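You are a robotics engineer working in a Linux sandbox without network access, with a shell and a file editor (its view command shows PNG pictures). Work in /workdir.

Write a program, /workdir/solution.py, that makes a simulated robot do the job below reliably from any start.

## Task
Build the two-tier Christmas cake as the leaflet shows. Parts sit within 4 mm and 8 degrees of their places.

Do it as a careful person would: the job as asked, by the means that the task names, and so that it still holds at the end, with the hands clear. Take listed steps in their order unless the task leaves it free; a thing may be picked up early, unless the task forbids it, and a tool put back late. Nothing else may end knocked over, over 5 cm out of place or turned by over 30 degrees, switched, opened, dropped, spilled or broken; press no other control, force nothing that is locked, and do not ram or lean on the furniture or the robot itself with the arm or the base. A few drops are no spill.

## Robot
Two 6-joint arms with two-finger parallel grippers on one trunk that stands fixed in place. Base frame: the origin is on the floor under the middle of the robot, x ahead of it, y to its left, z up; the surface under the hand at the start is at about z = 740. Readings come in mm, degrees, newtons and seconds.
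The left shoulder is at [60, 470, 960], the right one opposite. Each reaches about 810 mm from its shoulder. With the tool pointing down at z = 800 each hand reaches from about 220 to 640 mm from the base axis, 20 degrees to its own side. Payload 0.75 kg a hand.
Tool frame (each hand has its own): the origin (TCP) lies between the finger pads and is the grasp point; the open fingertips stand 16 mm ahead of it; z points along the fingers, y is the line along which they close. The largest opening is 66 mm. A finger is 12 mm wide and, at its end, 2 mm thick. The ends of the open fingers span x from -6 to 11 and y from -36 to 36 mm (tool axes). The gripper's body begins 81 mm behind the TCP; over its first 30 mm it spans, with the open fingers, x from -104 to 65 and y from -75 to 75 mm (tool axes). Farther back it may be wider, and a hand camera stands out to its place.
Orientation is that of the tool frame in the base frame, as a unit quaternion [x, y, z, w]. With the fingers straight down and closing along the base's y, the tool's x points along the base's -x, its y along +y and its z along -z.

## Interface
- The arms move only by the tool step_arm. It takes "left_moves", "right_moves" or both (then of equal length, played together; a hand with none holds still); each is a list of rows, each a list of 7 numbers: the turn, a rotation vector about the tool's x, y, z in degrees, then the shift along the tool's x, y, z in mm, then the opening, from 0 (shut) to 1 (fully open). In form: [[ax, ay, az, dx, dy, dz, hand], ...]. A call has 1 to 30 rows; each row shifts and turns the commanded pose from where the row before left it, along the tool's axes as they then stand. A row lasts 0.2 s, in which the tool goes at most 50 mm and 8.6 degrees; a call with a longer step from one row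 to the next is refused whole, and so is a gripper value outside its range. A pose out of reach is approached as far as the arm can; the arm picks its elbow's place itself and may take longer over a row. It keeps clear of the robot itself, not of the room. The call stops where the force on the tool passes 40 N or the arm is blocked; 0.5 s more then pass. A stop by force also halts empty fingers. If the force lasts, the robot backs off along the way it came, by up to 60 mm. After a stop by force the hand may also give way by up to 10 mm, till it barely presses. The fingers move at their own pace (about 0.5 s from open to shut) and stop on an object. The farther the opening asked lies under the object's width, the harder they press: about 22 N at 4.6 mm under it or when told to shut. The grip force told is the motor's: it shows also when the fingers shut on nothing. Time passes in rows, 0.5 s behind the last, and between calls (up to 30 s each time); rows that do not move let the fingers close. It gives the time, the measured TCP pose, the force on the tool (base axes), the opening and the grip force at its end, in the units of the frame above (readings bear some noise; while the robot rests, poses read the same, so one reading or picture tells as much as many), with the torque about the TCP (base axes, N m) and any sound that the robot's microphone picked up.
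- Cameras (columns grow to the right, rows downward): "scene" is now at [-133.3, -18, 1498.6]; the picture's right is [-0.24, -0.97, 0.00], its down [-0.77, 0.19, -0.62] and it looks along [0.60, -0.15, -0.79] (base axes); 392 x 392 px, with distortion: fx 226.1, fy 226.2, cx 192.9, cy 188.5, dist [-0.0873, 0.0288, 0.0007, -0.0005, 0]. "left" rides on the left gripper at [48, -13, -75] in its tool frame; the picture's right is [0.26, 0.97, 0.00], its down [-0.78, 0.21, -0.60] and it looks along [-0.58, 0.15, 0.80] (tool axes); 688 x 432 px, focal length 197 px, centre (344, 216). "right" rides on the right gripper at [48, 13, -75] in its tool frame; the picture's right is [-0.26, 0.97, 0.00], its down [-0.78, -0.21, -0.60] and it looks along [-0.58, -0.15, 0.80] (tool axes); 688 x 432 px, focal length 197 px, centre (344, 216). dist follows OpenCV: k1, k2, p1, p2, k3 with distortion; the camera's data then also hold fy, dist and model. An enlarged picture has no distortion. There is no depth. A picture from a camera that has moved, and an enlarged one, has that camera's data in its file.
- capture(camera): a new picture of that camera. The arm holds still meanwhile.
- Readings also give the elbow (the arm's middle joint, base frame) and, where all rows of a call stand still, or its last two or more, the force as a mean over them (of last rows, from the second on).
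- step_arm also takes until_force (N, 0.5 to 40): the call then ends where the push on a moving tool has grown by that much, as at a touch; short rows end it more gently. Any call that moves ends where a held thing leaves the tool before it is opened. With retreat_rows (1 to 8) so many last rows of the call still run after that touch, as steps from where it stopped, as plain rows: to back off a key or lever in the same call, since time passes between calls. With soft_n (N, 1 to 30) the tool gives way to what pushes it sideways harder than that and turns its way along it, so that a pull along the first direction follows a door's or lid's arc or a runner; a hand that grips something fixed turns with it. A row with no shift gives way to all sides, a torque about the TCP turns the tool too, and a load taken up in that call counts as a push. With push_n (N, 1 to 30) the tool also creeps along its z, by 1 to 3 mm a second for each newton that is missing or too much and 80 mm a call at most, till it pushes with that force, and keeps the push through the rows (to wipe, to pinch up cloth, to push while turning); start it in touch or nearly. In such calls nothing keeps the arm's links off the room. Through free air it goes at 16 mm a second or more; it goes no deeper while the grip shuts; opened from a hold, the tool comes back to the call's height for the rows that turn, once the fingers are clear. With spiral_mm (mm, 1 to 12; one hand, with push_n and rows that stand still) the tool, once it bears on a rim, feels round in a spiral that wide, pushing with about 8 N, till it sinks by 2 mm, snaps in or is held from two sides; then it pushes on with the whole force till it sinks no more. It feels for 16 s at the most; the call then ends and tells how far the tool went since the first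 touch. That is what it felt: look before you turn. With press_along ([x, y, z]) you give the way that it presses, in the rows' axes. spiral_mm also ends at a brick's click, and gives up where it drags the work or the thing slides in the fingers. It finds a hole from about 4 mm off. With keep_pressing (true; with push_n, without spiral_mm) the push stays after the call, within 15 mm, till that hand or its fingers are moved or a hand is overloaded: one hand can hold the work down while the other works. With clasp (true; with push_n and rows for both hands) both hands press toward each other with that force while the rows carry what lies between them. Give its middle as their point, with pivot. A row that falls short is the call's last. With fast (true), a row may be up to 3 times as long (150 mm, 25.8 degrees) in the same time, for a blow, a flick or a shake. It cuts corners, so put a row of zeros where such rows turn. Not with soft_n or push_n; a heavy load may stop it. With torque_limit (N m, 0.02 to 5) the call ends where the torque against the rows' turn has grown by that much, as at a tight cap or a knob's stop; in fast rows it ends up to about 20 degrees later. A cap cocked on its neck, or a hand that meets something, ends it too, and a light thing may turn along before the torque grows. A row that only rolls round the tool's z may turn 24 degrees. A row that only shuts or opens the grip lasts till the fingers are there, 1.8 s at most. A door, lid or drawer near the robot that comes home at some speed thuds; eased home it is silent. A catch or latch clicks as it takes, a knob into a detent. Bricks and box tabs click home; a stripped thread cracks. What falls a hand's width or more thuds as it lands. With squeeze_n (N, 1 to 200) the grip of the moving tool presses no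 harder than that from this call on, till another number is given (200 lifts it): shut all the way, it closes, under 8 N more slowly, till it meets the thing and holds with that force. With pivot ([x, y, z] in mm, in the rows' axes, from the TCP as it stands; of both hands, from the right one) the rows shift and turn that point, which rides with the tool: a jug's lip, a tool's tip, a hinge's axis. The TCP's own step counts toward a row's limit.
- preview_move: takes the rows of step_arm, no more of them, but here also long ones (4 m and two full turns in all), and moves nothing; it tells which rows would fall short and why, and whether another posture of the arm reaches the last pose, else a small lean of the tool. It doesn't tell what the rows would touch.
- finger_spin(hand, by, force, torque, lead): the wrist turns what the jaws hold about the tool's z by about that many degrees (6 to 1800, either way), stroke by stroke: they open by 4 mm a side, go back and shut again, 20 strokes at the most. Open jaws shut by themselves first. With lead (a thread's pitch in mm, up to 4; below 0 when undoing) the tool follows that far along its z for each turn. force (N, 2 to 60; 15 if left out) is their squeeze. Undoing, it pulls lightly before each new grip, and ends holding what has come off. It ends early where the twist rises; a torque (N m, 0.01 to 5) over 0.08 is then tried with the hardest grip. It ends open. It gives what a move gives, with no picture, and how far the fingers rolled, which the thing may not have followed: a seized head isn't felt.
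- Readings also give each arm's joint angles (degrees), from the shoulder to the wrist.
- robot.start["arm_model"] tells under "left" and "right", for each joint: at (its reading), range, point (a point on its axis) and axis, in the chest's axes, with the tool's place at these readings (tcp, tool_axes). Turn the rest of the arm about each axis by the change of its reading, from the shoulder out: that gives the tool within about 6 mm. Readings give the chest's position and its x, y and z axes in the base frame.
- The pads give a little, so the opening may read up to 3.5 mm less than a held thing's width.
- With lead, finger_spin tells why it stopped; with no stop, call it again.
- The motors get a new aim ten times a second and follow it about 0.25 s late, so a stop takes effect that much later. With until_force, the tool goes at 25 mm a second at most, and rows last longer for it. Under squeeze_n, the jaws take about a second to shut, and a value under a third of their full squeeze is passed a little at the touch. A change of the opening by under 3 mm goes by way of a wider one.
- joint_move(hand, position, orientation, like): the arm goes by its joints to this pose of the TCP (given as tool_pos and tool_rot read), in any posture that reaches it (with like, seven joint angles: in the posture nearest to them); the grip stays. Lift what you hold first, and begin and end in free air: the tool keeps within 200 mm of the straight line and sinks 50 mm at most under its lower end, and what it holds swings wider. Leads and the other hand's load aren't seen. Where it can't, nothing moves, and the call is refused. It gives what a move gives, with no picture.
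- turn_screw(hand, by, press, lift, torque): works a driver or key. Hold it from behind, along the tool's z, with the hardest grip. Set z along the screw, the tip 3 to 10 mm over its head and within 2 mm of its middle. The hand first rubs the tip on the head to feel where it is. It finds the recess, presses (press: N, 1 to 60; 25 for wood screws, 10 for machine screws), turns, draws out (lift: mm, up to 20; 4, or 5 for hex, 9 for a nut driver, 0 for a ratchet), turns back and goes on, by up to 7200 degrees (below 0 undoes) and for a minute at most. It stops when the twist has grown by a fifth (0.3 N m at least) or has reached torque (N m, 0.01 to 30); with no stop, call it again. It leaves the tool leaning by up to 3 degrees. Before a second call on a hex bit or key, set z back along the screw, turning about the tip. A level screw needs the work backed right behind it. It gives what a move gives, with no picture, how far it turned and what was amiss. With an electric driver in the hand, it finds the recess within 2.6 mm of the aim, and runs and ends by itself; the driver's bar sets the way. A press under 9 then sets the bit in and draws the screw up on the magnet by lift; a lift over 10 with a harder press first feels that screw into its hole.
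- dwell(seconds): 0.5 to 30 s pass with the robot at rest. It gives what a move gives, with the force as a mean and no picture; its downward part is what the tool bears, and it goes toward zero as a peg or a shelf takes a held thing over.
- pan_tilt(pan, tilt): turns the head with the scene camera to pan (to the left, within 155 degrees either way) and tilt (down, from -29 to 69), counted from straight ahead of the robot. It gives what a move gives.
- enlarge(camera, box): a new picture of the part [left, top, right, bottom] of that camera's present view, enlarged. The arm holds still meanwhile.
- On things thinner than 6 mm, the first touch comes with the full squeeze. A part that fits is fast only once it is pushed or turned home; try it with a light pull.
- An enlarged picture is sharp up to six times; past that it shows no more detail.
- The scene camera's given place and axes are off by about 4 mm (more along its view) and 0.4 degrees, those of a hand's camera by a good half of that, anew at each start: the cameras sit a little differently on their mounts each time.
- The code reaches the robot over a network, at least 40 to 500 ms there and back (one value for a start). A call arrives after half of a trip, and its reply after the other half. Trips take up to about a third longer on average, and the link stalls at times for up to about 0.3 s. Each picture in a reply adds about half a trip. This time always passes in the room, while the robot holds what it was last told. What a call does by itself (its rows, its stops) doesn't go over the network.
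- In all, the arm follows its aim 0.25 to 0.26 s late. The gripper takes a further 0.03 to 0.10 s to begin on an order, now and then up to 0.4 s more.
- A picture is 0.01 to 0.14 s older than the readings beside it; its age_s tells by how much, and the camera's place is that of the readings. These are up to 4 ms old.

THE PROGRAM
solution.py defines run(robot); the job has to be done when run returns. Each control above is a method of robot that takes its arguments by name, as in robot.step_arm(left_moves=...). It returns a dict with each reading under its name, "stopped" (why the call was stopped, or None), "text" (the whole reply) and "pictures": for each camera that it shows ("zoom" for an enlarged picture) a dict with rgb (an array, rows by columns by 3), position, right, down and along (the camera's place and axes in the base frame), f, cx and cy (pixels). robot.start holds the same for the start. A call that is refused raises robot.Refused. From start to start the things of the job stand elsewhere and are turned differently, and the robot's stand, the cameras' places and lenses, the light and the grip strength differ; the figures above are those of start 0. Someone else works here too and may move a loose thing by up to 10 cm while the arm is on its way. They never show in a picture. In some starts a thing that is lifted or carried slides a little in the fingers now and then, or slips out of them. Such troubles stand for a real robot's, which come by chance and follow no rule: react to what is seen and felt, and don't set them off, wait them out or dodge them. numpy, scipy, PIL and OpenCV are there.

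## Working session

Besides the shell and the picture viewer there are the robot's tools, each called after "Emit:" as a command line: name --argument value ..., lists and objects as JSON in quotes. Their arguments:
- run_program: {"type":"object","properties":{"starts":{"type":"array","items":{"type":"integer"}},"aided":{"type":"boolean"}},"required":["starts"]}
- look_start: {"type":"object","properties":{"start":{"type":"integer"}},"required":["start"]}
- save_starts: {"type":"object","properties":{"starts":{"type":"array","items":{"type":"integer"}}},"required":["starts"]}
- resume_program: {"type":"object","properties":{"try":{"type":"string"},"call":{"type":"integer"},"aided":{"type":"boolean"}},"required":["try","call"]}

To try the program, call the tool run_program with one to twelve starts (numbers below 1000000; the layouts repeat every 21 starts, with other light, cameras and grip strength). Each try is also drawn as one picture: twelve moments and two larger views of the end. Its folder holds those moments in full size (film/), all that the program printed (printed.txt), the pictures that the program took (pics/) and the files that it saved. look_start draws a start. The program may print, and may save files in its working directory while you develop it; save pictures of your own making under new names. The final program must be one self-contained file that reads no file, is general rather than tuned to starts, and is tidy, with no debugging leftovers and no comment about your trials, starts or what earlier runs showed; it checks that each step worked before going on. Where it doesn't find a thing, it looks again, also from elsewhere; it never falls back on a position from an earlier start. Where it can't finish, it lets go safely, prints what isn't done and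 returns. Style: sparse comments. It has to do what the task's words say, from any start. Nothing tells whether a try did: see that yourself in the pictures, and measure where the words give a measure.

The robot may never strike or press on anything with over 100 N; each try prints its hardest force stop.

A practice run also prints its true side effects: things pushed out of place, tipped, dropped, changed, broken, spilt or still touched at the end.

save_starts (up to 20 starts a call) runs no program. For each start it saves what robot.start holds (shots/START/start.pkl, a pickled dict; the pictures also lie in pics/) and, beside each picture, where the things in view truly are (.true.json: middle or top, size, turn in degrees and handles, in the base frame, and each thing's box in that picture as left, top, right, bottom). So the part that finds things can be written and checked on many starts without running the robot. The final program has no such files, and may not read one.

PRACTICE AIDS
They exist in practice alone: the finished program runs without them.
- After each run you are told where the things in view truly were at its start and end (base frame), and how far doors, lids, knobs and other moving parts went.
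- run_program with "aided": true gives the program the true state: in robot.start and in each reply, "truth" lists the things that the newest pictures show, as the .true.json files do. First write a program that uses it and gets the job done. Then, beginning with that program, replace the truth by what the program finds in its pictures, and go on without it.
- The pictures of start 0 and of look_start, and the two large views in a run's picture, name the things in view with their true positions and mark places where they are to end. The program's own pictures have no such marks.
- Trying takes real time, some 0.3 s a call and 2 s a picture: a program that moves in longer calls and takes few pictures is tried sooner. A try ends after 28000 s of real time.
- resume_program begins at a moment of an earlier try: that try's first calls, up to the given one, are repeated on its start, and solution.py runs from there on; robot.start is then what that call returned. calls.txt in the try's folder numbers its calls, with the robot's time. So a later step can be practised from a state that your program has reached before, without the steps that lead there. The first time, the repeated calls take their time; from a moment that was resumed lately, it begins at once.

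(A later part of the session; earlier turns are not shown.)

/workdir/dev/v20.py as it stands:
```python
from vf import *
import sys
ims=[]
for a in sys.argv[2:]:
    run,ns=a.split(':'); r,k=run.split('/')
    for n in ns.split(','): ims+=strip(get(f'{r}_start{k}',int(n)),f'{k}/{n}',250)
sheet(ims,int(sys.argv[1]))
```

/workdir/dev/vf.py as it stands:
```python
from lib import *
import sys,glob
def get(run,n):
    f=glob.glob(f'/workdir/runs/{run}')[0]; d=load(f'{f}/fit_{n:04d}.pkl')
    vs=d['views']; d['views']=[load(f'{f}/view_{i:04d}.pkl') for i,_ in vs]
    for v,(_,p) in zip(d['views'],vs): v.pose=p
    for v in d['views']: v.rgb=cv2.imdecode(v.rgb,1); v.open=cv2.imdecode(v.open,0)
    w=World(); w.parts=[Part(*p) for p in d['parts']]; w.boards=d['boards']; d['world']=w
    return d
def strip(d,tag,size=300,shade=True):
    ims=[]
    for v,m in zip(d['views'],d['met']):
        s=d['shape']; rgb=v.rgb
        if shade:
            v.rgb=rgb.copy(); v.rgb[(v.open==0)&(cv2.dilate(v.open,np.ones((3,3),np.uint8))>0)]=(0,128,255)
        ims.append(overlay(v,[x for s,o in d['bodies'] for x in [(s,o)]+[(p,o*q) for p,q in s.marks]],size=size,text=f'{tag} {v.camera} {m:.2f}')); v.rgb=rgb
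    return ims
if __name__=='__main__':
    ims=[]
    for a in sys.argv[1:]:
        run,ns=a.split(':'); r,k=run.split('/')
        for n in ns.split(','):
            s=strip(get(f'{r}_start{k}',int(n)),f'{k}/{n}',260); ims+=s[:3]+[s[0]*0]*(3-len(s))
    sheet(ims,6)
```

```bash
cd /workdir && cat lg.sh && grep -n "trying again" runs/026_start27/log.txt | head -20 && ./lg.sh 026 27 "did not stay" 60 30 1
```

```text
#!/bin/bash
# lg.sh run start pattern before after
grep -m ${6:-1} -B $4 -A $5 -- "$3" /workdir/runs/$1_start$2/log.txt | cut -c1-165 | sed 's/  */ /g'
310:[ 557] trying again: the pillar did not stay where it was put
316:[ 648] trying again: a pillar is not where it was
552:[1076] trying again: no pillar can be reached
564:[1170] trying again: no pillar can be reached
574:[1271] trying again: a pillar is not where it was
577:[1315] trying again: no pillar can be reached
580:[1379] trying again: no pillar can be reached
583:[1420] trying again: no pillar can be reached
586:[1459] trying again: no pillar can be reached
589:[1498] trying again: no pillar can be reached
592:[1538] trying again: no pillar can be reached
[ 457] take pillar tilt 0 right h17 lean30 az110 c0.0 at [440. 4. 758.]
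[ 471] set_grip right 41 -> 41.5
[ 475] fit 162 pillar [439.3 3.5 758. ] d [-0.4 -0.2 -0.1] rot [-0. -0. 0.] tilt 0.0 met [0.86 0.81]
[ 480] glide right miss [-0.7 0. 2. ] force [ 8.1 6.8 -1.3] q2 55 q4 61
[ 480] fit 163 pillar [439.2 3. 758. ] d [-0.1 -0.6 -0.1] rot [ 0. -0. 0.] tilt 0.0 met [0.75 0.57]
[ 482] glide right miss [-0.3 -1.9 -0.4] force [-0.5 -0.4 -1.2] q2 56 q4 61
[ 482] fit 164 pillar [439.4 2.7 757.9] d [ 0.2 -0.3 -0.1] rot [-0. 0. -0.] tilt 0.0 met [0.71 0.59]
[ 485] set_grip right 0 -> 19.6
[ 487] fit 165 pillar (held) [440.5 2.2 788.4] d [-0.3 0.3 -0.2] rot [-1.1 1.6 -0. ] tilt 1.4 met [0.85 0.76]
[ 487] put SEAT right h17 lean30 az-23 c2.2 at [ 600. -185. 816.]
[ 502] watch 1
[ 502] st 166 ['r', 'l', 's'] d [ 0.5 -0. 0.1] yaw -0.2 met [0.85 0.91 0.85]
[ 502] st 167 ['r', 'l', 's'] d [ 0.6 -0. 0.1] yaw -0.2 met [0.85 0.91 0.86]
[ 502] st 168 ['r'] d [ 0.1 -0.2 -0.5] yaw 0.1 met [0.88]
[ 502] st 169 ['l'] d [0.8 0.2 0.7] yaw 0.0 met [0.91]
[ 502] st 170 ['s'] d [0.3 0.2 0.2] yaw 0.0 met [0.85]
[ 502] fit 171 pillar (held) [ 598.2 -184.7 897.9] d [-0.1 0.2 0.1] rot [ 0.1 0.1 -0. ] tilt 0.5 met [0.52 0.81 0.88]
[ 502] fit 172 dowel [ 599.6 -184.6 756. ] d [0.1 0.2 0. ] rot [ 0.1 -0.1 0. ] tilt 0.1 met [0.96 0.93 0.93]
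[ 506] glide right miss [-2.4 0.5 -1.8] force [-1.9 -0.9 -1.7] q2 53 q4 69
[ 508] glide right miss [ 0. -1.4 -0.1] force [4.8 4.7 0.1] q2 53 q4 69
[ 508] st 173 ['r', 'l', 's'] d [ 0.5 -0.1 0. ] yaw -0.2 met [0.84 0.88 0.85]
[ 508] st 174 ['r', 'l', 's'] d [ 0.5 -0.2 0. ] yaw -0.2 met [0.85 0.89 0.85]
[ 508] st 175 ['r'] d [ 0.1 -0.3 -0.6] yaw 0.1 met [0.88]
[ 508] st 176 ['l'] d [0.7 0.2 0.6] yaw 0.0 met [0.91]
[ 508] st 177 ['s'] d [0.1 0.1 0.1] yaw 0.0 met [0.85]
[ 508] fit 178 pillar (held) [ 598.5 -184.8 888.7] d [-0.2 0.1 -0. ] rot [ 0. 0.9 -0. ] tilt 0.9 met [0.53 0.97 0.89]
[ 508] fit 179 dowel [ 599.6 -184.6 756. ] d [ 0. 0. -0.] rot [-0. -0.1 0. ] tilt 0.1 met [0.92 0.96 0.92]
[ 513] glide right miss [ 0.2 -0.9 -3.1] force [ 2.6 1.4 -2.3] q2 55 q4 66
[ 513] st 180 ['r', 'l', 's'] d [ 0.4 -0.1 0. ] yaw -0.1 met [0.88 0.87 0.85]
[ 513] st 181 ['r', 'l', 's'] d [ 0.5 -0.1 -0. ] yaw -0.2 met [0.87 0.87 0.85]
[ 513] st 182 ['r'] d [ 0.3 -0.4 -0.6] yaw -0.0 met [0.92]
[ 513] st 183 ['l'] d [0.6 0.3 0.5] yaw 0.1 met [0.89]
[ 513] st 184 ['s'] d [0.2 0. 0.1] yaw -0.0 met [0.85]
[ 513] fit 185 pillar (held) [ 598.4 -184.1 871.8] d [-0.2 0.3 0.3] rot [ 0. -0.4 0. ] tilt 0.1 met [0.61 0.96 0.77]
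[ 520] glide right miss [ 0.1 -0.3 1.8] force [-4.7 -3.8 -1.2] q2 59 q4 60
[ 520] st 186 ['r', 'l', 's'] d [ 0.4 -0.2 -0. ] yaw -0.0 met [0.87 0.92 0.8 ]
[ 520] st 187 ['r', 'l', 's'] d [ 0.5 -0.3 -0.1] yaw 0.0 met [0.87 0.93 0.8 ]
[ 520] st 188 ['r'] d [ 0.4 0.2 -0.5] yaw -0.1 met [0.91]
[ 520] st 189 ['l'] d [0.6 0.3 0.6] yaw -0.0 met [0.92]
[ 520] st 190 ['s'] d [-0. -0.1 0. ] yaw -0.0 met [0.78]
[ 520] fit 191 pillar (held) [ 599.5 -184.9 819.6] d [ 0.5 -1. 2.5] rot [ 0.4 1.1 -0. ] tilt 1.2 met [0.45 0.65 0.38]
[ 520] fit 192 pillar (held) [ 599.6 -185.8 817.9] d [ 0.5 -2. 0.7] rot [ 3.6 4.7 -0.3] tilt 6.1 met [0.51 0.61 0.25]
[ 520] release right
[ 525] set_grip right 33 -> 32.7
[ 528] st 193 ['r', 'l', 's'] d [ 0.3 -0.3 0. ] yaw -0.2 met [0.79 0.85 0.81]
[ 528] st 194 ['r', 'l', 's'] d [ 0.4 -0.4 0. ] yaw -0.3 met [0.79 0.84 0.81]
[ 528] st 195 ['r'] d [ 0.2 -0.5 -0.7] yaw -0.1 met [0.83]
[ 528] st 196 ['l'] d [0.7 0.1 0.8] yaw -0.0 met [0.88]
[ 528] st 197 ['s'] d [-0. -0.2 0.1] yaw -0.0 met [0.8]
[ 528] fit 198 pillar [ 599.9 -184.3 817.2] d [0.5 0.2 0. ] rot [0. 0.3 0. ] tilt 0.5 met [0.19 0.14 0.16]
[ 528] stands False pillar off [ 0. -0. 1.2] tilt 0.2
[ 550] watch 1
[ 557] watch 1
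[ 557] st 199 ['r', 'l', 's'] d [ 0.5 -0.3 0.1] yaw -0.1 met [0.86 0.92 0.84]
[ 557] st 200 ['r', 'l', 's'] d [ 0.6 -0.4 0.2] yaw -0.2 met [0.84 0.91 0.83]
[ 557] st 201 ['r'] d [-0.1 -0.6 0.2] yaw -0.0 met [0.85]
[ 557] st 202 ['l'] d [0.8 0. 0.6] yaw -0.1 met [0.91]
[ 557] st 203 ['s'] d [-0. -0.2 0.1] yaw -0.0 met [0.84]
[ 557] fit 204 pillar [ 602.3 -183.6 817.2] d [2.9 0.9 0. ] rot [0.3 0.7 0. ] tilt 0.9 met [0.14 0.3 0.07]
[ 557] stands False pillar off [ 0. -0. 1.2] tilt 0.2
[ 557] trying again: the pillar did not stay where it was put
[ 609] survey [('large cake', [555, -222, 778], 0), ('tier plate', [368, -481, 770], 0), ('small cake', [364, -221, 765], 0), ('candle', [389, 112, 777], 3), ('candl
[ 609] CHECKPOINT 398 seated 4
[ 609] take pillar tilt 0 right h47 lean45 az70 c0.0 at [473. 104. 758.]
[ 640] set_grip right 36 -> 35.4
[ 648] fit 205 pillar [471.7 103.8 758.3] d [-1.3 -0.4 -0. ] rot [ 0. -0. 0.] tilt 0.1 met [0.2 0. ]
[ 648] trying again: a pillar is not where it was
[ 694] survey [('large cake', [555, -222, 778], 0), ('tier plate', [368, -480, 771], 0), ('small cake', [364, -221, 765], 0), ('candle', [389, 112, 777], 3), ('candl
[ 725] watch 1
[ 732] watch 1
[ 732] st 206 ['r', 'l', 's'] d [ 0.2 -0.2 0.1] yaw 0.0 met [0.88 0.87 0.83]
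[ 732] st 207 ['r', 'l', 's'] d [ 0.2 -0.3 0.2] yaw 0.0 met [0.88 0.9 0.83]
[ 732] st 208 ['r'] d [-0.2 -0.3 0.2] yaw 0.0 met [0.88]
[ 732] st 209 ['l'] d [0.3 0.2 0.9] yaw 0.1 met [0.88]
[ 732] st 210 ['s'] d [-0. -0.2 0.1] yaw 0.0 met [0.82]
[ 732] fit 211 pillar [ 603.4 -183.7 816.1] d [3.7 1.1 0.1] rot [0.6 0.6 0. ] tilt 0.8 met [0.11 0.35 0.07]
[ 732] stands False pillar off [0. 0. 0.] tilt 0.0
[ 732] CHECKPOINT 440 seated 4
[ 732] take pillar tilt 0 right h47 lean45 az60 c0.0 at [528. 67. 758.]
[ 742] set_grip right 36 -> 35.5
[ 748] fit 212 pillar [527. 66.4 758.1] d [-0.7 -0.9 -0.1] rot [-0. -0. 0.] tilt 0.0 met [0.9 0.6]
[ 752] glide right miss [ 0.7 -1.1 1.3] force [-4.8 -5.2 -0.1] q2 51 q4 29
[ 752] fit 213 pillar [526.9 66.2 758.1] d [-0.1 -0.2 -0.1] rot [-0. -0. 0.] tilt 0.0 met [0.83 0.32]
[ 754] glide right miss [ 1.4 -0.7 -0.2] force [-0.3 0.3 -1.2] q2 51 q4 29
[ 754] fit 214 pillar [526.9 65.9 758. ] d [ 0. -0.2 -0.1] rot [-0. -0. 0.] tilt 0.0 met [0.81 0.19]
[ 757] set_grip right 0 -> 24.2
[ 759] fit 215 pillar (held) [529. 67.3 788. ] d [-0.9 -0. -0.9] rot [ 0.3 0.5 -0. ] tilt 0.5 met [0.87 0.75]
[ 759] put SEAT right h48 lean45 az-31 c0.6 at [ 600. -185. 816.]
[ 773] watch 1
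[ 773] st 216 ['r', 'l', 's'] d [ 0.3 -0. 0.1] yaw 0.0 met [0.89 0.89 0.83]
[ 773] st 217 ['r', 'l', 's'] d [0.4 0. 0.2] yaw 0.0 met [0.89 0.89 0.83]
```

View /workdir/runs/026_start27/film.png

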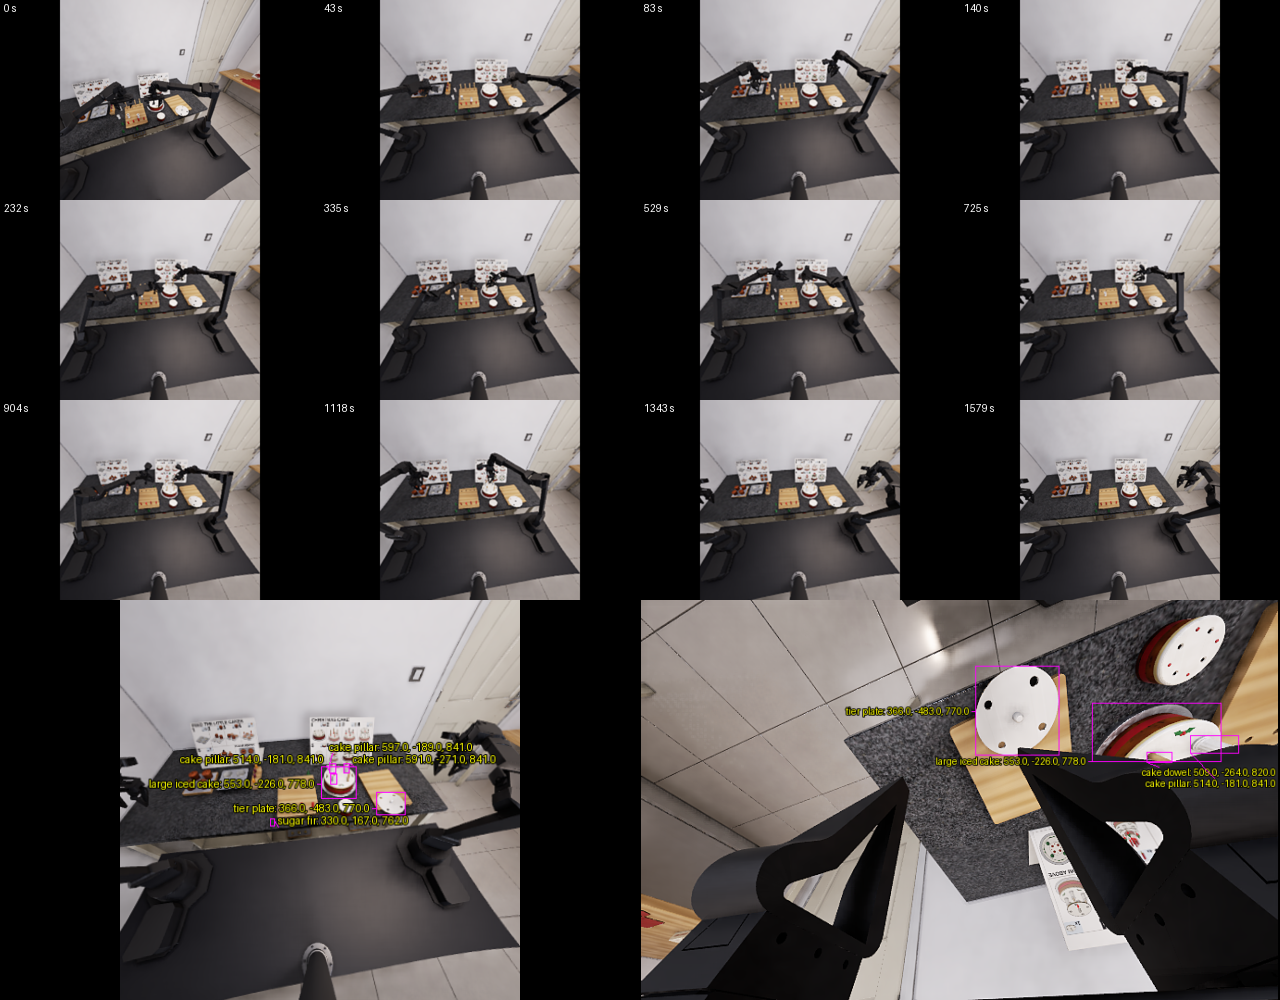

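```bash
cd /workdir && python dev/v20.py 3 026/27:185,191,198 2>&1 | tail -3; awk '$0 ~ /5(0[6-9]|1[0-9]|2[0-9])\.[0-9]/' runs/026_start27/calls.txt | cut -c1-220 | head -40; grep -n "def seat\|def put\|def lower\|def thread" src/*.py
```

```text
338 506.4 s step_arm
339 506.6 s capture
340 508.1 s step_arm
341 508.3 s capture
342 508.7 s enlarge
343 509.1 s enlarge
344 509.4 s enlarge
345 513.2 s step_arm
346 513.4 s enlarge
347 513.8 s enlarge
348 514.1 s enlarge
349 520.1 s step_arm
350 520.4 s enlarge
351 520.7 s enlarge
352 521.1 s enlarge
353 524.0 s step_arm
354 525.1 s step_arm
355 527.9 s step_arm
356 528.1 s enlarge
357 528.5 s enlarge
358 528.8 s enlarge
924 1509.3 s step_arm
925 1509.5 s enlarge
926 1509.9 s enlarge
927 1514.8 s step_arm
928 1515.0 s enlarge
929 1515.4 s enlarge
930 1518.0 s step_arm
931 1518.3 s enlarge
932 1518.7 s enlarge
933 1521.3 s step_arm
934 1521.6 s enlarge
935 1521.9 s enlarge
936 1524.6 s step_arm
937 1524.8 s enlarge
938 1525.2 s enlarge
939 1527.9 s step_arm
940 1528.1 s enlarge
941 1528.5 s enlarge
src/h_work.py:192:    def put(self, hold, seat=None):
```

View /workdir/pics/a.png

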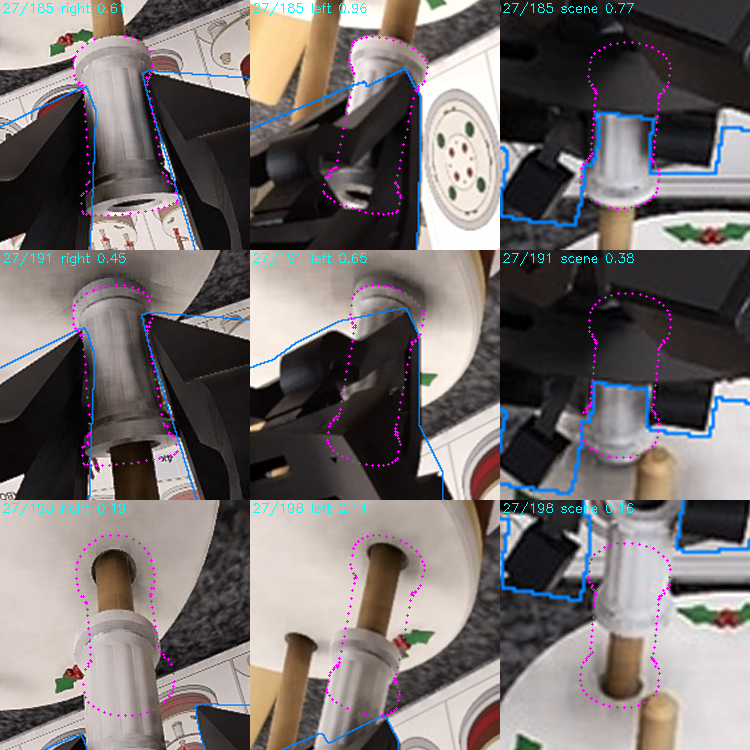

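```bash
cd /workdir && cat src/h_work.py
```

```text
# ---------------------------------------------------------------- handling parts

class Lost(Trouble):
    """A thing is not where it was thought to be."""


def doubt_of(part):
    """How far a resting part may be off in each of its shifts and turns."""
    if part.tilt > 8:
        return [2, 2, 0.8, 1.5, 1.5, 2]
    sway = {CANDLE: 2.5, DOWEL: 0.7}.get(part.shape, 0.1)
    return [2, 2, 0.6 if part.seat else 0.2, sway, sway, 2 if part.shape.marks else 0.05]


class Worker:
    def __init__(self, rig):
        self.rig, self.world = rig, rig.world

    def refit(self, part, views, doubt, least=0.42):
        """Measures a resting part anew. Tells whether it was seen."""
        pose, met = fit_pose(part.shape, part.pose, views, doubt, self.world.hides(part))
        if agreement(met) >= least:
            part.pose = pose
        return agreement(met) >= least

    def check(self, part, views):
        """Measures a part about to be taken. It is forgotten if the views, the hand's above all, speak against it."""
        pose, met = fit_pose(part.shape, part.pose, views, doubt_of(part), self.world.hides(part))
        light = ramp(sample(views[0].soft, views[0].project(part.skin)).mean(), 8, 30)
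        if met[0] < 0.33 * light or np.isnan(met[0]) and met[1] < 0.25:
            self.world.parts.remove(part)
            self.world.phantoms.append(part)
            raise Lost(f"a {part.shape.name} is not where it was")
        if agreement(met) > 0.36:
            part.pose = pose

    def fit_stack(self, views, doubt, pivot, parts=None):
        bodies = [(part.shape, part.pose, self.world.hides(part)) for part in parts or self.world.stack if part.shape is not PILLAR]
        motion, met = fit_motion(bodies, views, doubt, pivot)
        return agreement(met), motion

    def move_stack(self, motion, parts=None):
        for part in parts or self.world.stack:
            part.pose = motion * part.pose

    def check_stack(self, views, target):
        """Follows the large cake, with what is on it, if it has shifted. Then aligns the views on it."""
        middle = self.world.stack[0].middle
        still, _ = self.fit_stack(views, [0.3, 0.3, 0.1, 0.05, 0.05, 0.2], middle)
        quality, motion = self.fit_stack(views, [2.5, 2.5, 0.2, 0.05, 0.05, 2], middle)
        if max(still, quality) < 0.4:
            quality, motion = self.fit_stack(views, [8, 8, 0.2, 0.05, 0.05, 5], middle)
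        if max(still, quality) < 0.4:
            raise Lost("the large cake is not where it was")
        if quality > still + 0.06:
            self.move_stack(motion)
        for view in views:
            doubt = np.repeat([1.5, 0.3], 3) * (0.35 if view.camera == "scene" else 1)
            quality, motion = self.fit_stack([view], doubt, target)
            if quality > 0.45:
                view.pose = motion.inv() * view.pose

    def find_stack(self, views):
        """Searches round the large cake's last place, first for its rim and then for its turn."""
        cake = self.world.stack[0]
        views = best_views(views, cake.top)

        def tried(motion, doubt):
            self.move_stack(motion)
            quality, refined = self.fit_stack(views, doubt, cake.middle)
            self.move_stack(motion.inv())
            return quality, refined * motion

        fits = [tried(STILL, doubt_of(cake))]
        if fits[0][0] < 0.55:
            shifts = itertools.product(range(-100, 101, 25), range(-100, 101, 25), [0])
            fits += [tried(Pose(shift), [10, 10, 0.2, 0.05, 0.05, 2]) for shift in shifts]
            _, best = max(fits, key=lambda fit: fit[0])
            fits += [tried(best.turned(about_z(yaw), best.at(cake.middle)), doubt_of(cake)) for yaw in range(-42, 45, 6)]
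        quality, motion = max(fits, key=lambda fit: fit[0])
        if quality > 0.45:
            self.move_stack(motion)

    def check_load(self, arm, views, least=0.35):
        """Measures how the part sits in the fingers. Gives how well it was seen."""
        part, tool, fits = arm.load, arm.pose, []
        if arm.width < 3:
            raise Lost(f"the {part.shape.name} is not in the fingers")
        for doubt in ([2.5, 1.2, 2.5, 2, 4, 2], [7, 2, 7, 4, 18, 4]):
            pose, met = fit_pose(part.shape, part.pose, views, doubt, self.world.hides(part), tool.at(arm.grasp.point), tool.R)
            fits.append((agreement(met) - 0.1 * len(fits), pose))
            if agreement(met) > (0.5 if part.shape.colour == "white" else 0.62):
                break
        quality, pose = max(fits, key=lambda fit: fit[0])
        if quality > least:
            part.pose, arm.grasp = pose, arm.grasp.at(tool.inv() * pose)
        return quality

    def grip(self, part, hold, look):
        """Brings the fingers round the part, which `look` measures anew on the way, and shuts them."""
        rig, arm, grasp = self.rig, hold.arm, hold.grasp
        offset, planned = part.pose.inv() * hold.tool, part.middle
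        rig.set_grip(arm, grasp.wide)
        rig.go(arm, hold.tool * Pose(grasp.way[0]))
        look()
        if size_of(part.middle - planned) > 7:
            raise Trouble(f"the {part.shape.name} has moved")
        if size_of(arm.pose.p - (part.pose * offset).at(grasp.way[0])) > 2.5:
            rig.settle(arm, part.pose * offset * Pose(grasp.way[0]), within=2, tries=2)
        trail = [arm.pose]
        try:
            for way in grasp.way[1:]:
                rig.settle(arm, part.pose * offset * Pose(way), within=2, tries=2)
                trail.append(arm.pose)
                look()
            for _ in range(1 if part.shape is SMALL_CAKE else 3):
                rig.settle(arm, part.pose * offset, tries=1)
                look()
                if size_of(arm.pose.p - (part.pose * offset).p) < 1.6:
                    break
            rig.set_grip(arm, 0, wait=2 if grasp.squeeze > 20 else 9, squeeze_n=grasp.squeeze)
            if not -7 < arm.width - grasp.width < 7:
                raise Lost(f"the fingers missed the {part.shape.name}")
        except Trouble:
            rig.set_grip(arm, grasp.wide, wait=1)
            for pose in reversed(trail):
                rig.follow(arm, rig.spaced(arm, arm.q, arm.readings(pose.p, pose.R), 7))
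            raise

    def lift(self, arm):
        """Up until the load is free of whatever it stood in."""
        skin = arm.load.skin
        height = next((h for h in range(15, 110, 5) if self.world.room(skin + UP * h, arm.load, clutter=False).min() > 1), 15)
        self.rig.rise(arm, height + 13, 6)

    def take(self, part, hold):
        rig, arm = self.rig, hold.arm
        rig.park(rig.other(arm))
        self.world.misses.append(hold.tool)
        self.grip(part, hold, lambda: self.check(part, rig.views_of(part.skin, [arm])))
        arm.load, arm.grasp = part, hold.grasp
        rig.track_loads()
        self.lift(arm)
        self.check_load(arm, rig.views_of(part.skin, [arm]))
        self.world.misses.pop()

    def hand_over(self, give, take):
        rig, giver, taker, part = self.rig, give.arm, take.arm, give.arm.load
        planned = giver.grasp
        rig.park(taker)
        rig.go(giver, give.tool)
        self.check_load(giver, rig.views_of(part.skin, [giver]))
        if self.slipped(giver, planned):
            return
        take = take._replace(tool=part.pose * give.pose.inv() * take.tool)
        self.grip(part, take, lambda: self.check_load(giver, rig.views_of(part.skin, rig.arms)))
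        giver.load, taker.load, taker.grasp = None, part, take.grasp
        rig.set_grip(giver, giver.grasp.wide, wait=1)
        rig.glide(giver, giver.pose * Pose(giver.grasp.way[0] * 1.3))
        self.check_load(taker, rig.views_of(part.skin, rig.arms))

    @staticmethod
    def slipped(arm, planned):
        now = arm.grasp
        return abs(now.height - planned.height) > 6 or angle_between(now.pose.axis, planned.pose.axis) > 9

    def watch(self, arm, tools, target):
        """Brings a free hand's camera to bear on the target. Gives that arm, in a list, if it can."""
        for q in viewpoints(self.rig, arm, tools, target)[:4]:
            path = self.rig.route(arm, arm.q, q)
            if path:
                arm.grip = 1.0
                self.rig.follow(arm, path)
                return [arm]
        return []

    def inspect(self, points, arms):
        """Views of these points on the cake, and of the tier below them, aligned on the cake."""
        floor = self.world.ground(points.mean(0, keepdims=True)[:, :2])[0] - 8
        skin = np.concatenate([points] + [part.skin for part in self.world.stack if part.shape.marks])
        views = self.rig.views_of(skin[skin[:, 2] > floor], arms, 6)
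        self.check_stack(views, np.append(points.mean(0)[:2], floor + 20))
        return views

    def inspect_anew(self, points):
        for arm in self.rig.arms:
            self.rig.park(arm)
        return self.inspect(points, sum((self.watch(arm, [], points.mean(0)) for arm in self.rig.arms[::-1]), []))

    def put(self, hold, seat=None):
        """Lowers the load onto its seat, or onto a free place, and leaves it there."""
        rig, arm, part, planned = self.rig, hold.arm, hold.arm.load, hold.arm.grasp
        drop, aside = hold.pose.p[2] - seat.z if seat else 0, np.zeros(3)
        entry = max(seat.entry, drop) if seat else 0
        guided = entry - drop > 3
        leeway = 3 if not seat else 0.9 if part.shape is CANDLE else 1.3

        def place():
            return (seat.pose if seat else hold.pose).shifted(aside)

        def tool_at(height):
            R = turn_onto(part.pose.axis, place().axis) @ part.pose.R
            if part.shape.marks:
                R = about_z((heading(place().R[:, 0]) - heading(R[:, 0]) + 45) % 90 - 45) @ R
            return Pose(place().p + UP * height, R) * arm.grasp.pose.inv()

        def pictures():
            return self.inspect(part.skin, eyes) if seat else rig.views_of(part.skin, eyes)

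        def look(hovering=True):
            views = pictures()
            if self.check_load(arm, views, 0.35 if hovering else 0.5) < (0.22 if part.shape is PILLAR else 0.35) and hovering:
                raise Trouble(f"the {part.shape.name} cannot be made out in the fingers")
            for host in seat.hosts if seat and hovering else []:
                if host.seat:
                    self.refit(host, views, np.array(doubt_of(host)) / 2, 0.55)
            return part.pose.p - place().p

        rig.park(rig.other(arm))
        self.world.misses.append(hold.tool)
        rig.go(arm, hold.tool.shifted(UP * (entry + HOVER + 5 - drop)))
        eyes = [arm]
        if seat:
            eyes += self.watch(rig.other(arm), [hold.tool.shifted(UP * h) for h in (0, 60, 110)], place().p + UP * entry)
        off = look()
        for _ in range(3):
            for _ in range(5):
                if self.slipped(arm, planned):
                    return
                rig.settle(arm, tool_at(entry + HOVER / 2), 5, within=0.8 * leeway, tries=2)
                off = look()
                if size_of(off[:2]) < leeway and size_of(turn_of(tool_at(0).R @ arm.pose.R.T)) < 1.5:
                    break
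            if not guided:
                break
            rig.glide(arm, tool_at(max(entry - 9, drop)), 3)
            off = look(hovering=False)
            if off[2] < max(entry - 4, drop + 2) and size_of(off[:2]) < 5 and not self.slipped(arm, planned):
                aside[:2] = off[:2] * ramp(size_of(off[:2]), 1, 3)
                break
            rig.rise(arm, entry + HOVER - off[2] + 2, 4)
            look()
        else:
            raise Trouble(f"the {part.shape.name} does not go on")
        depth = drop - 1.0
        for _ in range(4):
            rig.glide(arm, tool_at(depth), 4)
            off = look(hovering=False)
            if off[2] >= drop + 2:
                depth -= min(1.5 * (off[2] - drop) + 1, 8)
            elif guided or size_of(off[:2]) < leeway:
                break
        if seat and part.shape is CANDLE and len(self.world.stack) == len(self.world.parts) - 1:
            self.centre_tier(arm, eyes[1:])
        self.release(arm)
        part.pose = part.pose.shifted(-UP * drop)
        if not self.stands(part, pictures(), seat) and not (seat and self.stands(part, self.inspect_anew(part.skin), seat)):
            raise Lost(f"the {part.shape.name} did not stay where it was put")
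        self.world.misses.pop()
        if seat:
            part.seat, seat.part = seat, part

    def centre_tier(self, arm, eyes):
        """The dowels have some play: draws the upper tier, by a part seated in it, over the large cake's middle."""
        cake, (plate,), (small,) = self.world.stack[0], self.world.of(PLATE), self.world.of(SMALL_CAKE)
        tier = [part for part in self.world.stack if part.pose.p[2] > CAKE_TOP + PILLAR.length / 2]
        for tries_left in range(4, -1, -1):
            views = self.rig.views_of(np.concatenate([cake.skin, small.skin]), eyes, 6)
            for parts in ([cake], tier):
                quality, motion = self.fit_stack(views, [2, 2, 0.3, 0.05, 0.05, 0.5], cake.middle, parts)
                if quality < 0.55:
                    return
                self.move_stack(motion, parts)
            off = ((plate.pose.p + small.pose.p) / 2 - cake.pose.p) * [1, 1, 0]
            if size_of(off) < 1.5 or not tries_left:
                return
            self.rig.glide(arm, arm.pose.shifted(-unit(off) * min(size_of(off), 3)), 3)

    def release(self, arm):
        rig, part, grasp = self.rig, arm.load, arm.grasp
        rig.follow(arm, [arm.q])
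        arm.load = None
        rig.set_grip(arm, grasp.loose, wait=1)
        if grasp.way_out[0].any():
            rig.glide(arm, arm.pose * Pose(grasp.way_out[0]), 4)
        rig.rise(arm, part.skin[:, 2].max() - arm.pose.at(FINGER)[:, 2].min() + 12)

    def lay_down(self, arm):
        """Leaves the load on a free place or, failing that, on whatever lies under it."""
        rig, world, part = self.rig, self.world, arm.load
        with contextlib.suppress(Trouble):
            self.lift(arm)
            hold = cheapest((holds(world, arm, part, pose, [arm.grasp], 30, source=arm.pose)[0]
                             for pose in rests(rig, part.shape)), Hold())
            if np.isfinite(hold.cost):
                self.put(hold)
        if arm.load:
            body = arm.body(arm.q)
            gap = next(gap for gap in itertools.count(0, 2) if world.room(body - UP * gap, part).min() < 2)
            with contextlib.suppress(Trouble):
                rig.glide(arm, arm.pose.shifted(-UP * gap), 4)
            self.release(arm)

    def stands(self, part, views, seat):
        """Whether a part that was let go is seen where it should be."""
        faint = part.shape.colour == "white"
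        if not self.refit(part, views, [2, 2, 0.7 if faint else 3, 3, 3, 2 if part.shape.marks else 0.05], 0.3 if faint else 0.4):
            return False
        if seat is None:
            return True
        off = part.pose.p - seat.pose.p
        return size_of(off[:2]) < 7 and abs(off[2]) < 3.8 and part.tilt < 7.5
```

```bash
cd /workdir && ./lg.sh 026 29 "did not stay" 200 3 1 | grep -v " st " | tail -28; grep -h "did not stay" runs/02[3-6]_start*/printed.txt | sort | uniq -c | head; cat src/g_plan.py
```

```text
[ 633] fit 247 dowel [ 532.7 -168. 755.9] d [ 0.1 0. -0. ] rot [ 0. -0.1 -0. ] tilt 0.2 met [0.93 0.97 0.83]
[ 636] glide right miss [-1.6 0.2 2.2] force [-1.5 -0.4 -1. ] q2 50 q4 91
[ 638] glide right miss [-0.3 0.9 -0.8] force [6.9 9.1 0.3] q2 50 q4 91
[ 638] fit 253 pillar (held) [ 532.5 -168. 887.2] d [-0. 0.1 0. ] rot [ 0. -0.1 0. ] tilt 0.2 met [0.6 0.88 nan]
[ 638] fit 254 dowel [ 532.7 -168. 755.9] d [ 0. -0. -0.] rot [ 0. -0. -0.] tilt 0.2 met [0.88 0.99 0.85]
[ 642] glide right miss [-1.5 -0.5 -4.3] force [ 4.8 5.7 -0.7] q2 51 q4 90
[ 642] fit 260 pillar (held) [ 531.8 -169.9 870.9] d [0.4 0.3 0.3] rot [0.2 0.1 0. ] tilt 0.6 met [0.46 0.95 nan]
[ 647] glide right miss [-1.1 0.2 1. ] force [3.1 5. 2.4] q2 54 q4 85
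[ 647] fit 266 pillar (held) [ 531.4 -170.2 819.3] d [-0.5 0. 3.4] rot [ 0.5 0.2 -0. ] tilt 0.1 met [0.22 0.87 nan]
[ 650] glide right miss [ 0.9 1.3 10.6] force [0.1 2.7 5.2] q2 54 q4 84
[ 650] fit 272 pillar (held) [ 533.5 -167.9 820. ] d [-0.5 0.5 0.5] rot [-0.1 0.1 -0. ] tilt 0.6 met [0.23 0.84 nan]
[ 654] glide right miss [ 1. 2.2 18.1] force [-11.2 -9.2 10.7] q2 54 q4 84
[ 654] fit 278 pillar (held) [ 533.9 -167.6 820. ] d [-0.5 0.4 0.6] rot [-0.1 0.2 -0. ] tilt 0.9 met [0.25 0.83 nan]
[ 658] glide right miss [ 0.8 2.2 24.7] force [-9.9 -4.3 17.7] q2 55 q4 84
[ 658] fit 284 pillar (held) [ 534.2 -167.6 820.2] d [-0.1 0.3 0.4] rot [ 0.1 0.2 -0. ] tilt 1.4 met [0.14 nan nan]
[ 658] fit 285 pillar (held) [ 536.3 -169.6 823. ] d [ 2. -1.8 3.3] rot [-0.5 -0.3 0. ] tilt 2.1 met [0.18 nan nan]
[ 658] release right
[ 662] set_grip right 33 -> 32.6
[ 665] fit 291 pillar [ 533.6 -169. 819.8] d [ 0. -1.7 -0. ] rot [-1.7 -0.5 -0. ] tilt 3.1 met [0.48 0.58 0.3 ]
[ 665] stands False pillar off [ 1. -0.5 3.8] tilt 3.1
[ 687] watch 1
[ 695] watch 1
[ 695] fit 297 pillar [ 534. -169.8 820.2] d [ 0.4 -0.8 0.4] rot [ 0.8 1.1 -0. ] tilt 1.8 met [0.47 0.64 0.32]
[ 695] stands False pillar off [ 1.3 -1.3 4.2] tilt 1.8
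[ 695] trying again: the pillar did not stay where it was put
[ 741] survey [('large cake', [570, -213, 778], 0), ('tier plate', [403, -467, 770], 0), ('small cake', [383, -223, 765], 0), ('candle', [391, 111, 777], 3), ('candl
[ 774] watch 1
[ 782] watch 1
      1 [ 175] T 200 4.0 20 left h12 lean40 az [21.8, 21.8, 21.8, 21.8, 21.8] the fir did not stay where it was put [-0.2  0.4 19.1]
      1 [ 276] T 6 4.0 20 left h11 lean60 az [22.5, 21.1, 21.1, 21.2, 21.2] the fir did not stay where it was put [ 0.  -0.6 13.2]
      1 [ 387] T 6 4.0 20 left h11 lean60 az [22.3, 22.3, 21.1, 21.1, 21.1] the fir did not stay where it was put [ 0.5 -0.5 21.5]
      1 [ 557] trying again: the pillar did not stay where it was put
      1 [ 695] trying again: the pillar did not stay where it was put


# ---------------------------------------------------------------- choosing grasps and ways

PAD, TIP, *CORNERS = np.array([[3.5, 0, 7], [4, 0, 11], [7, 0, 12], [1, 0, 12]])
SPINS, QUARTERS = np.arange(0, 360, 10), np.arange(0, 360, 90)
MEETING = Pose([370, 0, 910])
HOVER = 9.0
# The point of the fingers, its height on the part, the part's width there, the leans from its axis, a cost.
PINCHES = {
    DOWEL: [(point, h, 12, leans, cost + (h < 70)) for h in (45, 60, 75, 90, 105, 117)
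            for point, leans, cost in ((PAD, (30, 45, 60), 0), (PAD, (15, 75, 90), 0.7), (TIP, (50, 75, 90), 2))],
    PILLAR: [(PAD, 17, 21.5, (30, 38), 0.5), (PAD, 20, 21.5, (45, 52), 0), (PAD, 25, 21.5, (60, 75, 90), 0),
             (PAD, 32, 21.5, (60, 75, 90), 0.5), (TIP, 22, 21.5, (45, 52, 60, 75, 90), 1.5), (TIP, 47, 27, (0, 15, 30, 45), 3),
             (TIP, 36, 21.5, (52, 58), 3), (TIP, 47, 27, (52, 58, 63), 5)],
    FIR: [(TIP, 10, 23, (0, 10, 20), 0), (TIP, 11.5, 23, (30, 40, 50, 60, 70, 80, 90), 0), (TIP, 6, 23, (100, 115, 130, 145), 1),
          *((corner, 10.5, 23, (10, 15, 20), 2) for corner in CORNERS), (TIP, 16, 22, (45, 51, 57), 8),
          (TIP, 22, 19, (0, 15, 30, 45, 51, 57), 12), (TIP, 30, 15, (45, 51, 57), 16)],
    CANDLE: [(point, h, 11, leans, cost) for h in (28, 38, 48, 54)
             for point, leans, cost in ((PAD, (15, 30, 45, 60), 0), (PAD, (0, 75, 90), 0.7), (TIP, (75, 90, 110, 130), 2))],
    PLATE: [(PAD, 15.5, 16, (0,), 0), (PAD, 16.5, 16, (10, 20), 0.3), (PAD, 17, 16, (30,), 1)],
}


class Grasp:
    """A part's pose in the tool's frame, the openings to take and to leave it, and the tool's way to it."""

    def __init__(self, shape, pose, point, width, cost=0.0):
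        self.shape, self.pose, self.point, self.width, self.cost = shape, pose, point, width, cost
        heights, self.height = np.arange(0, shape.length), pose.local(point)[2]
        x, _, z = pose.at(np.outer(heights, UP)).T
        between, above = (np.abs(x - point[0]) < 14 - 0.4 * z) & (z < 15), heights > self.height
        self.wide, self.loose = (min(2 * shape.radius_at(heights[where]).max(initial=width / 2) + play, OPENING)
                                 for where, play in ((between, 9 if point[2] > PAD[2] else 14), (between | above, 6)))
        skin = pose.at(shape.skin)
        self.way = [UP * (skin[np.abs(skin[:, 0] - point[0]) < 22, 2].min(initial=0) - 36)]
        self.way_out = [np.zeros(3)]
        self.squeeze = 200 if shape is not FIR else 2 if self.height > 16 else 6  # A hard grip presses a cone out.
        if shape is SMALL_CAKE:
            ahead = unit(UP - pose.axis * pose.axis[2]) * 14
            self.way, self.way_out = [ahead + pose.axis * 62, ahead], [ahead]

    def at(self, pose):
        return Grasp(self.shape, pose, self.point, self.width)


@functools.cache
def grasps_of(shape):
    def grasp(point, local, width, lean, cost, spin):
        R = about_y(180 - lean).T @ about_z(spin)
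        return Grasp(shape, Pose(point - about_y(180 - lean).T @ local, R), point, width, cost)

    if shape is SMALL_CAKE:
        # Wider than the jaws open, it is wedged where the fingers part toward their roots.
        return [grasp(np.array([-29, 0, -55]), [-6, 0, 38], OPENING, -48, 0, spin) for spin in SPINS]
    grasps = [grasp(point, [0, 0, height], width, lean * side, cost + (side < 0) * 0.8, spin)
              for point, height, width, leans, cost in PINCHES[shape] for lean in leans for side in (1, -1)[:1 + (lean > 0)]
              for spin in (SPINS if shape is PLATE else [0])]
    body = np.concatenate([RAIL, CAMERA, CAMERA * [1, -1, 1], CAMERA_BOX])
    return [g for g in grasps if shape.distance(g.pose.local(body)).min() > 10]


def strain(q):
    """A cost of postures near the joints' ends and singular places; infinite beyond."""
    cost = (2 * ramp(q[..., 4], 28, 3) ** 2 + ramp(q[..., 4], 105, 123) + 8 * ramp(q[..., 2], 42, 17) ** 3
            + ramp(q[..., 1], 60, 70) + 2 * ramp(np.abs(q[..., 3]), 60, 168) + ramp(np.abs(q[..., 5]), 130, 172))
    return np.where(np.all((q > JOINT_LOW) & (q < JOINT_HIGH), -1), cost, np.inf)


def tool_poses(pose, grasps, spins):
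    """Places and axes of the tool, for each grasp and each spin about the part's axis."""
    spun = pose.R @ np.array([about_z(spin) for spin in spins])
    inverse = [grasp.pose.inv() for grasp in grasps]
    return (pose.p + np.einsum("sij,gj->gsi", spun, np.array([i.p for i in inverse])),
            spun @ np.array([i.R for i in inverse])[:, None])


class Seat:
    """Where a part belongs: at height z over a point of its hosts. It slides on over the last `entry` mm."""

    def __init__(self, shape, hosts, point, z, entry):
        self.shape, self.hosts, self.point, self.z, self.entry = shape, hosts, point, z, entry
        self.part = None

    @property
    def pose(self):
        places = np.array([host.pose.at(self.point) for host in self.hosts])
        middle = places.mean(0)
        ways = places - middle if len(places) > 1 else self.hosts[0].pose.R.T[:1]
        yaw = np.degrees(np.angle(((ways[:, 0] + 1j * ways[:, 1]) ** 4).sum())) / 4
        return Pose([*middle[:2], self.z], about_z(yaw))


Hold = namedtuple("Hold", "cost arm grasp pose tool", defaults=[np.inf, None, None, None, None])
Way = namedtuple("Way", "cost kind hold taker", defaults=[np.inf, None, None, None])


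def cheapest(options, nothing):
    return min(options, key=lambda option: option.cost, default=nothing)


def carries(arm, a, b):
    """Whether the wrist lets the tool go from one pose to the other with its load kept level."""
    a, b = (pose.shifted(UP * (max(a.p[2], b.p[2]) + 40 - pose.p[2])) for pose in (a, b))
    poses = [a.toward(b, t) for t in np.linspace(0, 1, 25)]
    q = arm.readings(np.array([pose.p for pose in poses]), np.array([pose.R for pose in poses]))[:, 3:]
    return not (np.any((q < JOINT_LOW[3:] + 5) | (q > JOINT_HIGH[3:] - 5)) or np.any(np.abs(np.diff(q, axis=0)) > 30))


def holds(world, arm, part, pose, grasps, rise, taking=False, source=None):
    """For each grasp, the best way for the arm to take the part at this pose, or to leave it there coming from `source`."""
    spins = SPINS if not part.shape.marks else [0] if taking else QUARTERS
    p, R = tool_poses(pose, grasps, spins)
    ways = np.array([grasp.way if taking else grasp.way_out for grasp in grasps])
    stops = [p] + [p + np.einsum("gsij,gj->gsi", R, way) for way in np.moveaxis(ways, 1, 0) if way.any()]
    q = arm.readings(np.array(stops + [p + UP * rise]), R)
    slant = np.abs(R[..., 2, 1])
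    cost = (strain(q[0]) + strain(q[1:]).max(0) / 2 + 8 * slant
            + np.where((np.abs(q - q[0]).max((0, -1)) < 45) & (slant < 0.55), 0, np.inf))
    for miss in world.misses:
        cost += (size_of(p - miss.p) < 30) * (3 + 5 * (R[..., 2] @ miss.axis > 0.93))
    found = []
    for i, grasp in enumerate(grasps):
        ok = np.flatnonzero(np.isfinite(cost[i]))
        if len(ok):
            hand = arm.hand(grasp.wide if taking else grasp.loose) @ R[i, ok].transpose(0, 2, 1)
            points = np.concatenate([hand + stop[i, ok, None] for stop in stops], 1)
            room = world.room(points, part, flats=2.5).min(1)
            cost[i, ok] += np.where(room > 0.5, 9 * ramp(room, 13, 0) ** 2, np.inf)
        if source is not None and part.shape.marks:
            cost[i, [k for k in ok if not carries(arm, source, Pose(p[i, k], R[i, k]))]] = np.inf
        best = np.argmin(cost[i])
        found.append(Hold(cost[i, best], arm, grasp, pose.spun(spins[best]), Pose(p[i, best], R[i, best])))
    return found


def rests(rig, shape):
    """Poses in which a part can be set down on a free place, near both arms."""
    world, poses = rig.world, []
    xy = np.mgrid[310:520:6, -200:220:6].reshape(2, -1).T.astype(float)
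    ground = world.ground(xy)
    others = cKDTree(np.concatenate([part.skin[:, :2] for part in world.parts if all(part is not arm.load for arm in rig.arms)]))
    far = np.max([size_of(xy - arm.shoulder[:2]) for arm in rig.arms], 0)
    for tilt, rise, _ in [rest for rest in RESTS.get(shape, [(0, 0, None)]) if rest[1] >= 0]:
        reach, chosen = max(shape.length / 2 * (tilt > 0) + 18, shape.radius + 4), []
        ring = np.array([about_z(a)[:2, 0] * reach for a in range(0, 360, 30)])
        near, wide = (world.ground((xy[:, None] + k * ring).reshape(-1, 2)).reshape(len(xy), -1) - ground[:, None] for k in (1, 2))
        room = others.query(xy)[0] - reach
        free = (near == 0).all(1) & (ground <= BOARD_TOP) & (room > 6)
        for i in np.argsort(0.25 * far - np.minimum(room, 50) - 20 * (wide < 0).any(1)):
            if len(chosen) < 8 and free[i] and all(size_of(xy[i] - pose.p[:2]) > 55 for pose in chosen):
                for R in [about_z(yaw) @ about_y(tilt) for yaw in (QUARTERS if tilt else [0])]:
                    chosen.append(Pose([*(xy[i] - R[:2, 2] * shape.length / 2), ground[i] + rise], R))
        poses += chosen
    return poses


class Planner:
    """Finds how a part gets to a seat: straight, from hand to hand, or set down and taken up anew."""

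    def __init__(self, rig, seat):
        self.rig, self.world, self.seat, self.shape = rig, rig.world, seat, seat.shape
        self.grasps = grasps_of(self.shape)
        self.blank = Part(self.shape, MEETING)
        self.direct = {arm: self.to_seat(arm, self.blank, self.grasps) for arm in rig.arms}

    def to_seat(self, arm, part, grasps, source=None):
        drops = {0: 0, 5: 0.3, 10: 1.2, 15: 3, 20: 5, 25: 8} if self.shape is FIR else {0: 0}
        found = [[hold._replace(cost=hold.cost + cost) for hold in
                  holds(self.world, arm, part, self.seat.pose.shifted(UP * drop), grasps,
                        max(self.seat.entry - drop, 0) + HOVER + 5, source=source)]
                 for drop, cost in drops.items()]
        return [cheapest(options, None) for options in zip(*found)]

    def takes(self, arm, part, pose):
        """The best hold on a part for each grasp; a lying part with like ends may be taken either way."""
        poses = [pose]
        if self.shape in (DOWEL, PILLAR) and abs(pose.axis[2]) < 0.5:
            poses.append(pose * Pose([0, 0, self.shape.length], about_y(180)))
        found = [holds(self.world, arm, part, pose, self.grasps, 30, taking=True) for pose in poses]
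        return [cheapest(options, None) for options in zip(*found)]

    def relays(self):
        """Places to set the part down, each with the cost from there on."""
        places = []
        for pose in [] if self.shape.marks else rests(self.rig, self.shape):
            cost = min((take.cost + take.grasp.cost + put.cost for arm in self.rig.arms if self.can_seat(arm)
                        for take, put in zip(self.takes(arm, self.blank, pose), self.direct[arm])), default=np.inf)
            places.append((cost + 4 + 6 * (pose.axis[2] < 0.5), pose))
        return sorted((place for place in places if np.isfinite(place[0])), key=lambda place: place[0])

    def can_seat(self, arm):
        return np.isfinite(cheapest(self.direct[arm], None).cost)

    def meeting(self, arm, grasp):
        """The cheapest way to hand the part over in the air."""
        def stances(arm, grasp):
            p, R = tool_poses(MEETING, [grasp], SPINS)
            cost = strain(arm.readings(p[0], R[0])) + 3 * (1 - arm.side * unit(R[0, :, :2, 2])[:, 1])
            return [Hold(cost[i], arm, grasp, MEETING.spun(SPINS[i]), Pose(p[0, i], R[0, i])) for i in np.argsort(cost)[:4:3]]

        other, best = self.rig.other(arm), Way()
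        givers = [(give, cKDTree(give.tool.at(arm.hand(grasp.wide)))) for give in stances(arm, grasp)]
        for put in sorted(self.direct[other], key=lambda put: put.cost + put.grasp.cost):
            base = put.cost + put.grasp.cost + 3
            if base < best.cost and abs(put.grasp.height - grasp.height) > 19:
                for (give, tree), take in itertools.product(givers, stances(other, put.grasp)):
                    gap = tree.query(take.tool.at(other.hand(put.grasp.wide)), distance_upper_bound=30)[0].min()
                    cost = base + (give.cost + take.cost) / 2 + 9 * ramp(gap, 22, 6) ** 2
                    if gap > 7 and cost < best.cost:
                        best = Way(cost, "hand over", give, take)
        return best

    def ways(self, arm, part, grasps, direct, enough=4.0):
        """For each grasp of this arm, the best way on."""
        ways = [Way(put.cost, "seat", put) for put in direct]
        if cheapest(ways, Way()).cost > enough and self.shape in (DOWEL, CANDLE):
            ways = [cheapest([way, self.meeting(arm, grasp)], None) for way, grasp in zip(ways, grasps)]
        for onward, pose in self.relays if cheapest(ways, Way()).cost > enough + 6 * (self.shape in (DOWEL, CANDLE)) else []:
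            if onward < cheapest(ways, Way()).cost + 3:
                puts = holds(self.world, arm, part, pose, grasps, 30)
                ways = [cheapest([way, Way(put.cost + onward, "set down", put)], None) for way, put in zip(ways, puts)]
        return ways

    def way_on(self, arm):
        return self.ways(arm, arm.load, [arm.grasp], self.to_seat(arm, arm.load, [arm.grasp], arm.pose))[0]

    def pick(self, parts):
        """The best part to fetch, and the hold on it."""
        options = []
        for arm, part in itertools.product(self.rig.arms, parts):
            options += [(take.cost + take.grasp.cost, part, take, put)
                        for take, put in zip(self.takes(arm, part, part.pose), self.direct[arm]) if np.isfinite(take.cost)]
        best = np.inf, None, None
        for cost, part, take, put in sorted(options, key=lambda option: option[0] + option[3].cost):
            if cost + put.cost < best[0]:
                put, = self.to_seat(take.arm, part, [take.grasp], take.tool)
                best = min(best, (cost + put.cost, part, take), key=lambda option: option[0])
        for cost, part, take, _ in sorted(options, key=lambda option: option[0]):
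            if cost + 4 < best[0]:
                best = min(best, (cost + self.detour(take.arm, take.grasp), part, take), key=lambda option: option[0])
        return best

    @functools.cache
    def detour(self, arm, grasp):
        return self.ways(arm, self.blank, [grasp], [Hold()])[0].cost


def viewpoints(rig, arm, tools, target):
    """Joint angles from which an arm sees the target well, and leaves it in the head's sight,
    while the other works at these tool poses."""
    world, other, options = rig.world, rig.other(arm), []
    busy = cKDTree(np.concatenate([other.body(q) for q in [other.q, *map(other.joints_for, tools)] if q is not None]))
    across = (tools[0] if tools else other.pose).R[:, 1]
    for azimuth, elevation, distance in itertools.product(range(0, 360, 12), (22, 34, 48), (200, 260, 330)):
        R, sight = tool_axes(azimuth, 79 - elevation), tool_axes(azimuth, 90 - elevation)[:, 2]
        eye = target - sight * distance
        q = arm.readings(eye - R @ arm.mount.p, R)
        options.append((strain(q) + distance / 90 + elevation / 30 + 3 * (1 - abs(unit(R[:, 0] * [1, 1, 0]) @ across)), q, eye))
    found, ray = [], unit(rig.head.pose.p - target)
    for cost, q, eye in sorted(options, key=lambda option: option[0]):
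        if len(found) == 45 or not np.isfinite(cost):
            break
        body = arm.body(q)
        if world.room(body).min() > 22 and busy.query(body, distance_upper_bound=50)[0].min() > 38:
            hidden = world.hides(other.load)(target + np.outer([4, 10, 18, 26], UP), eye).mean()
            found.append((cost + 6 * hidden + 2 * ramp(size_of(np.cross(body - target, ray)).min(), 70, 10), q))
    return [q for _, q in sorted(found, key=lambda option: option[0])]
```

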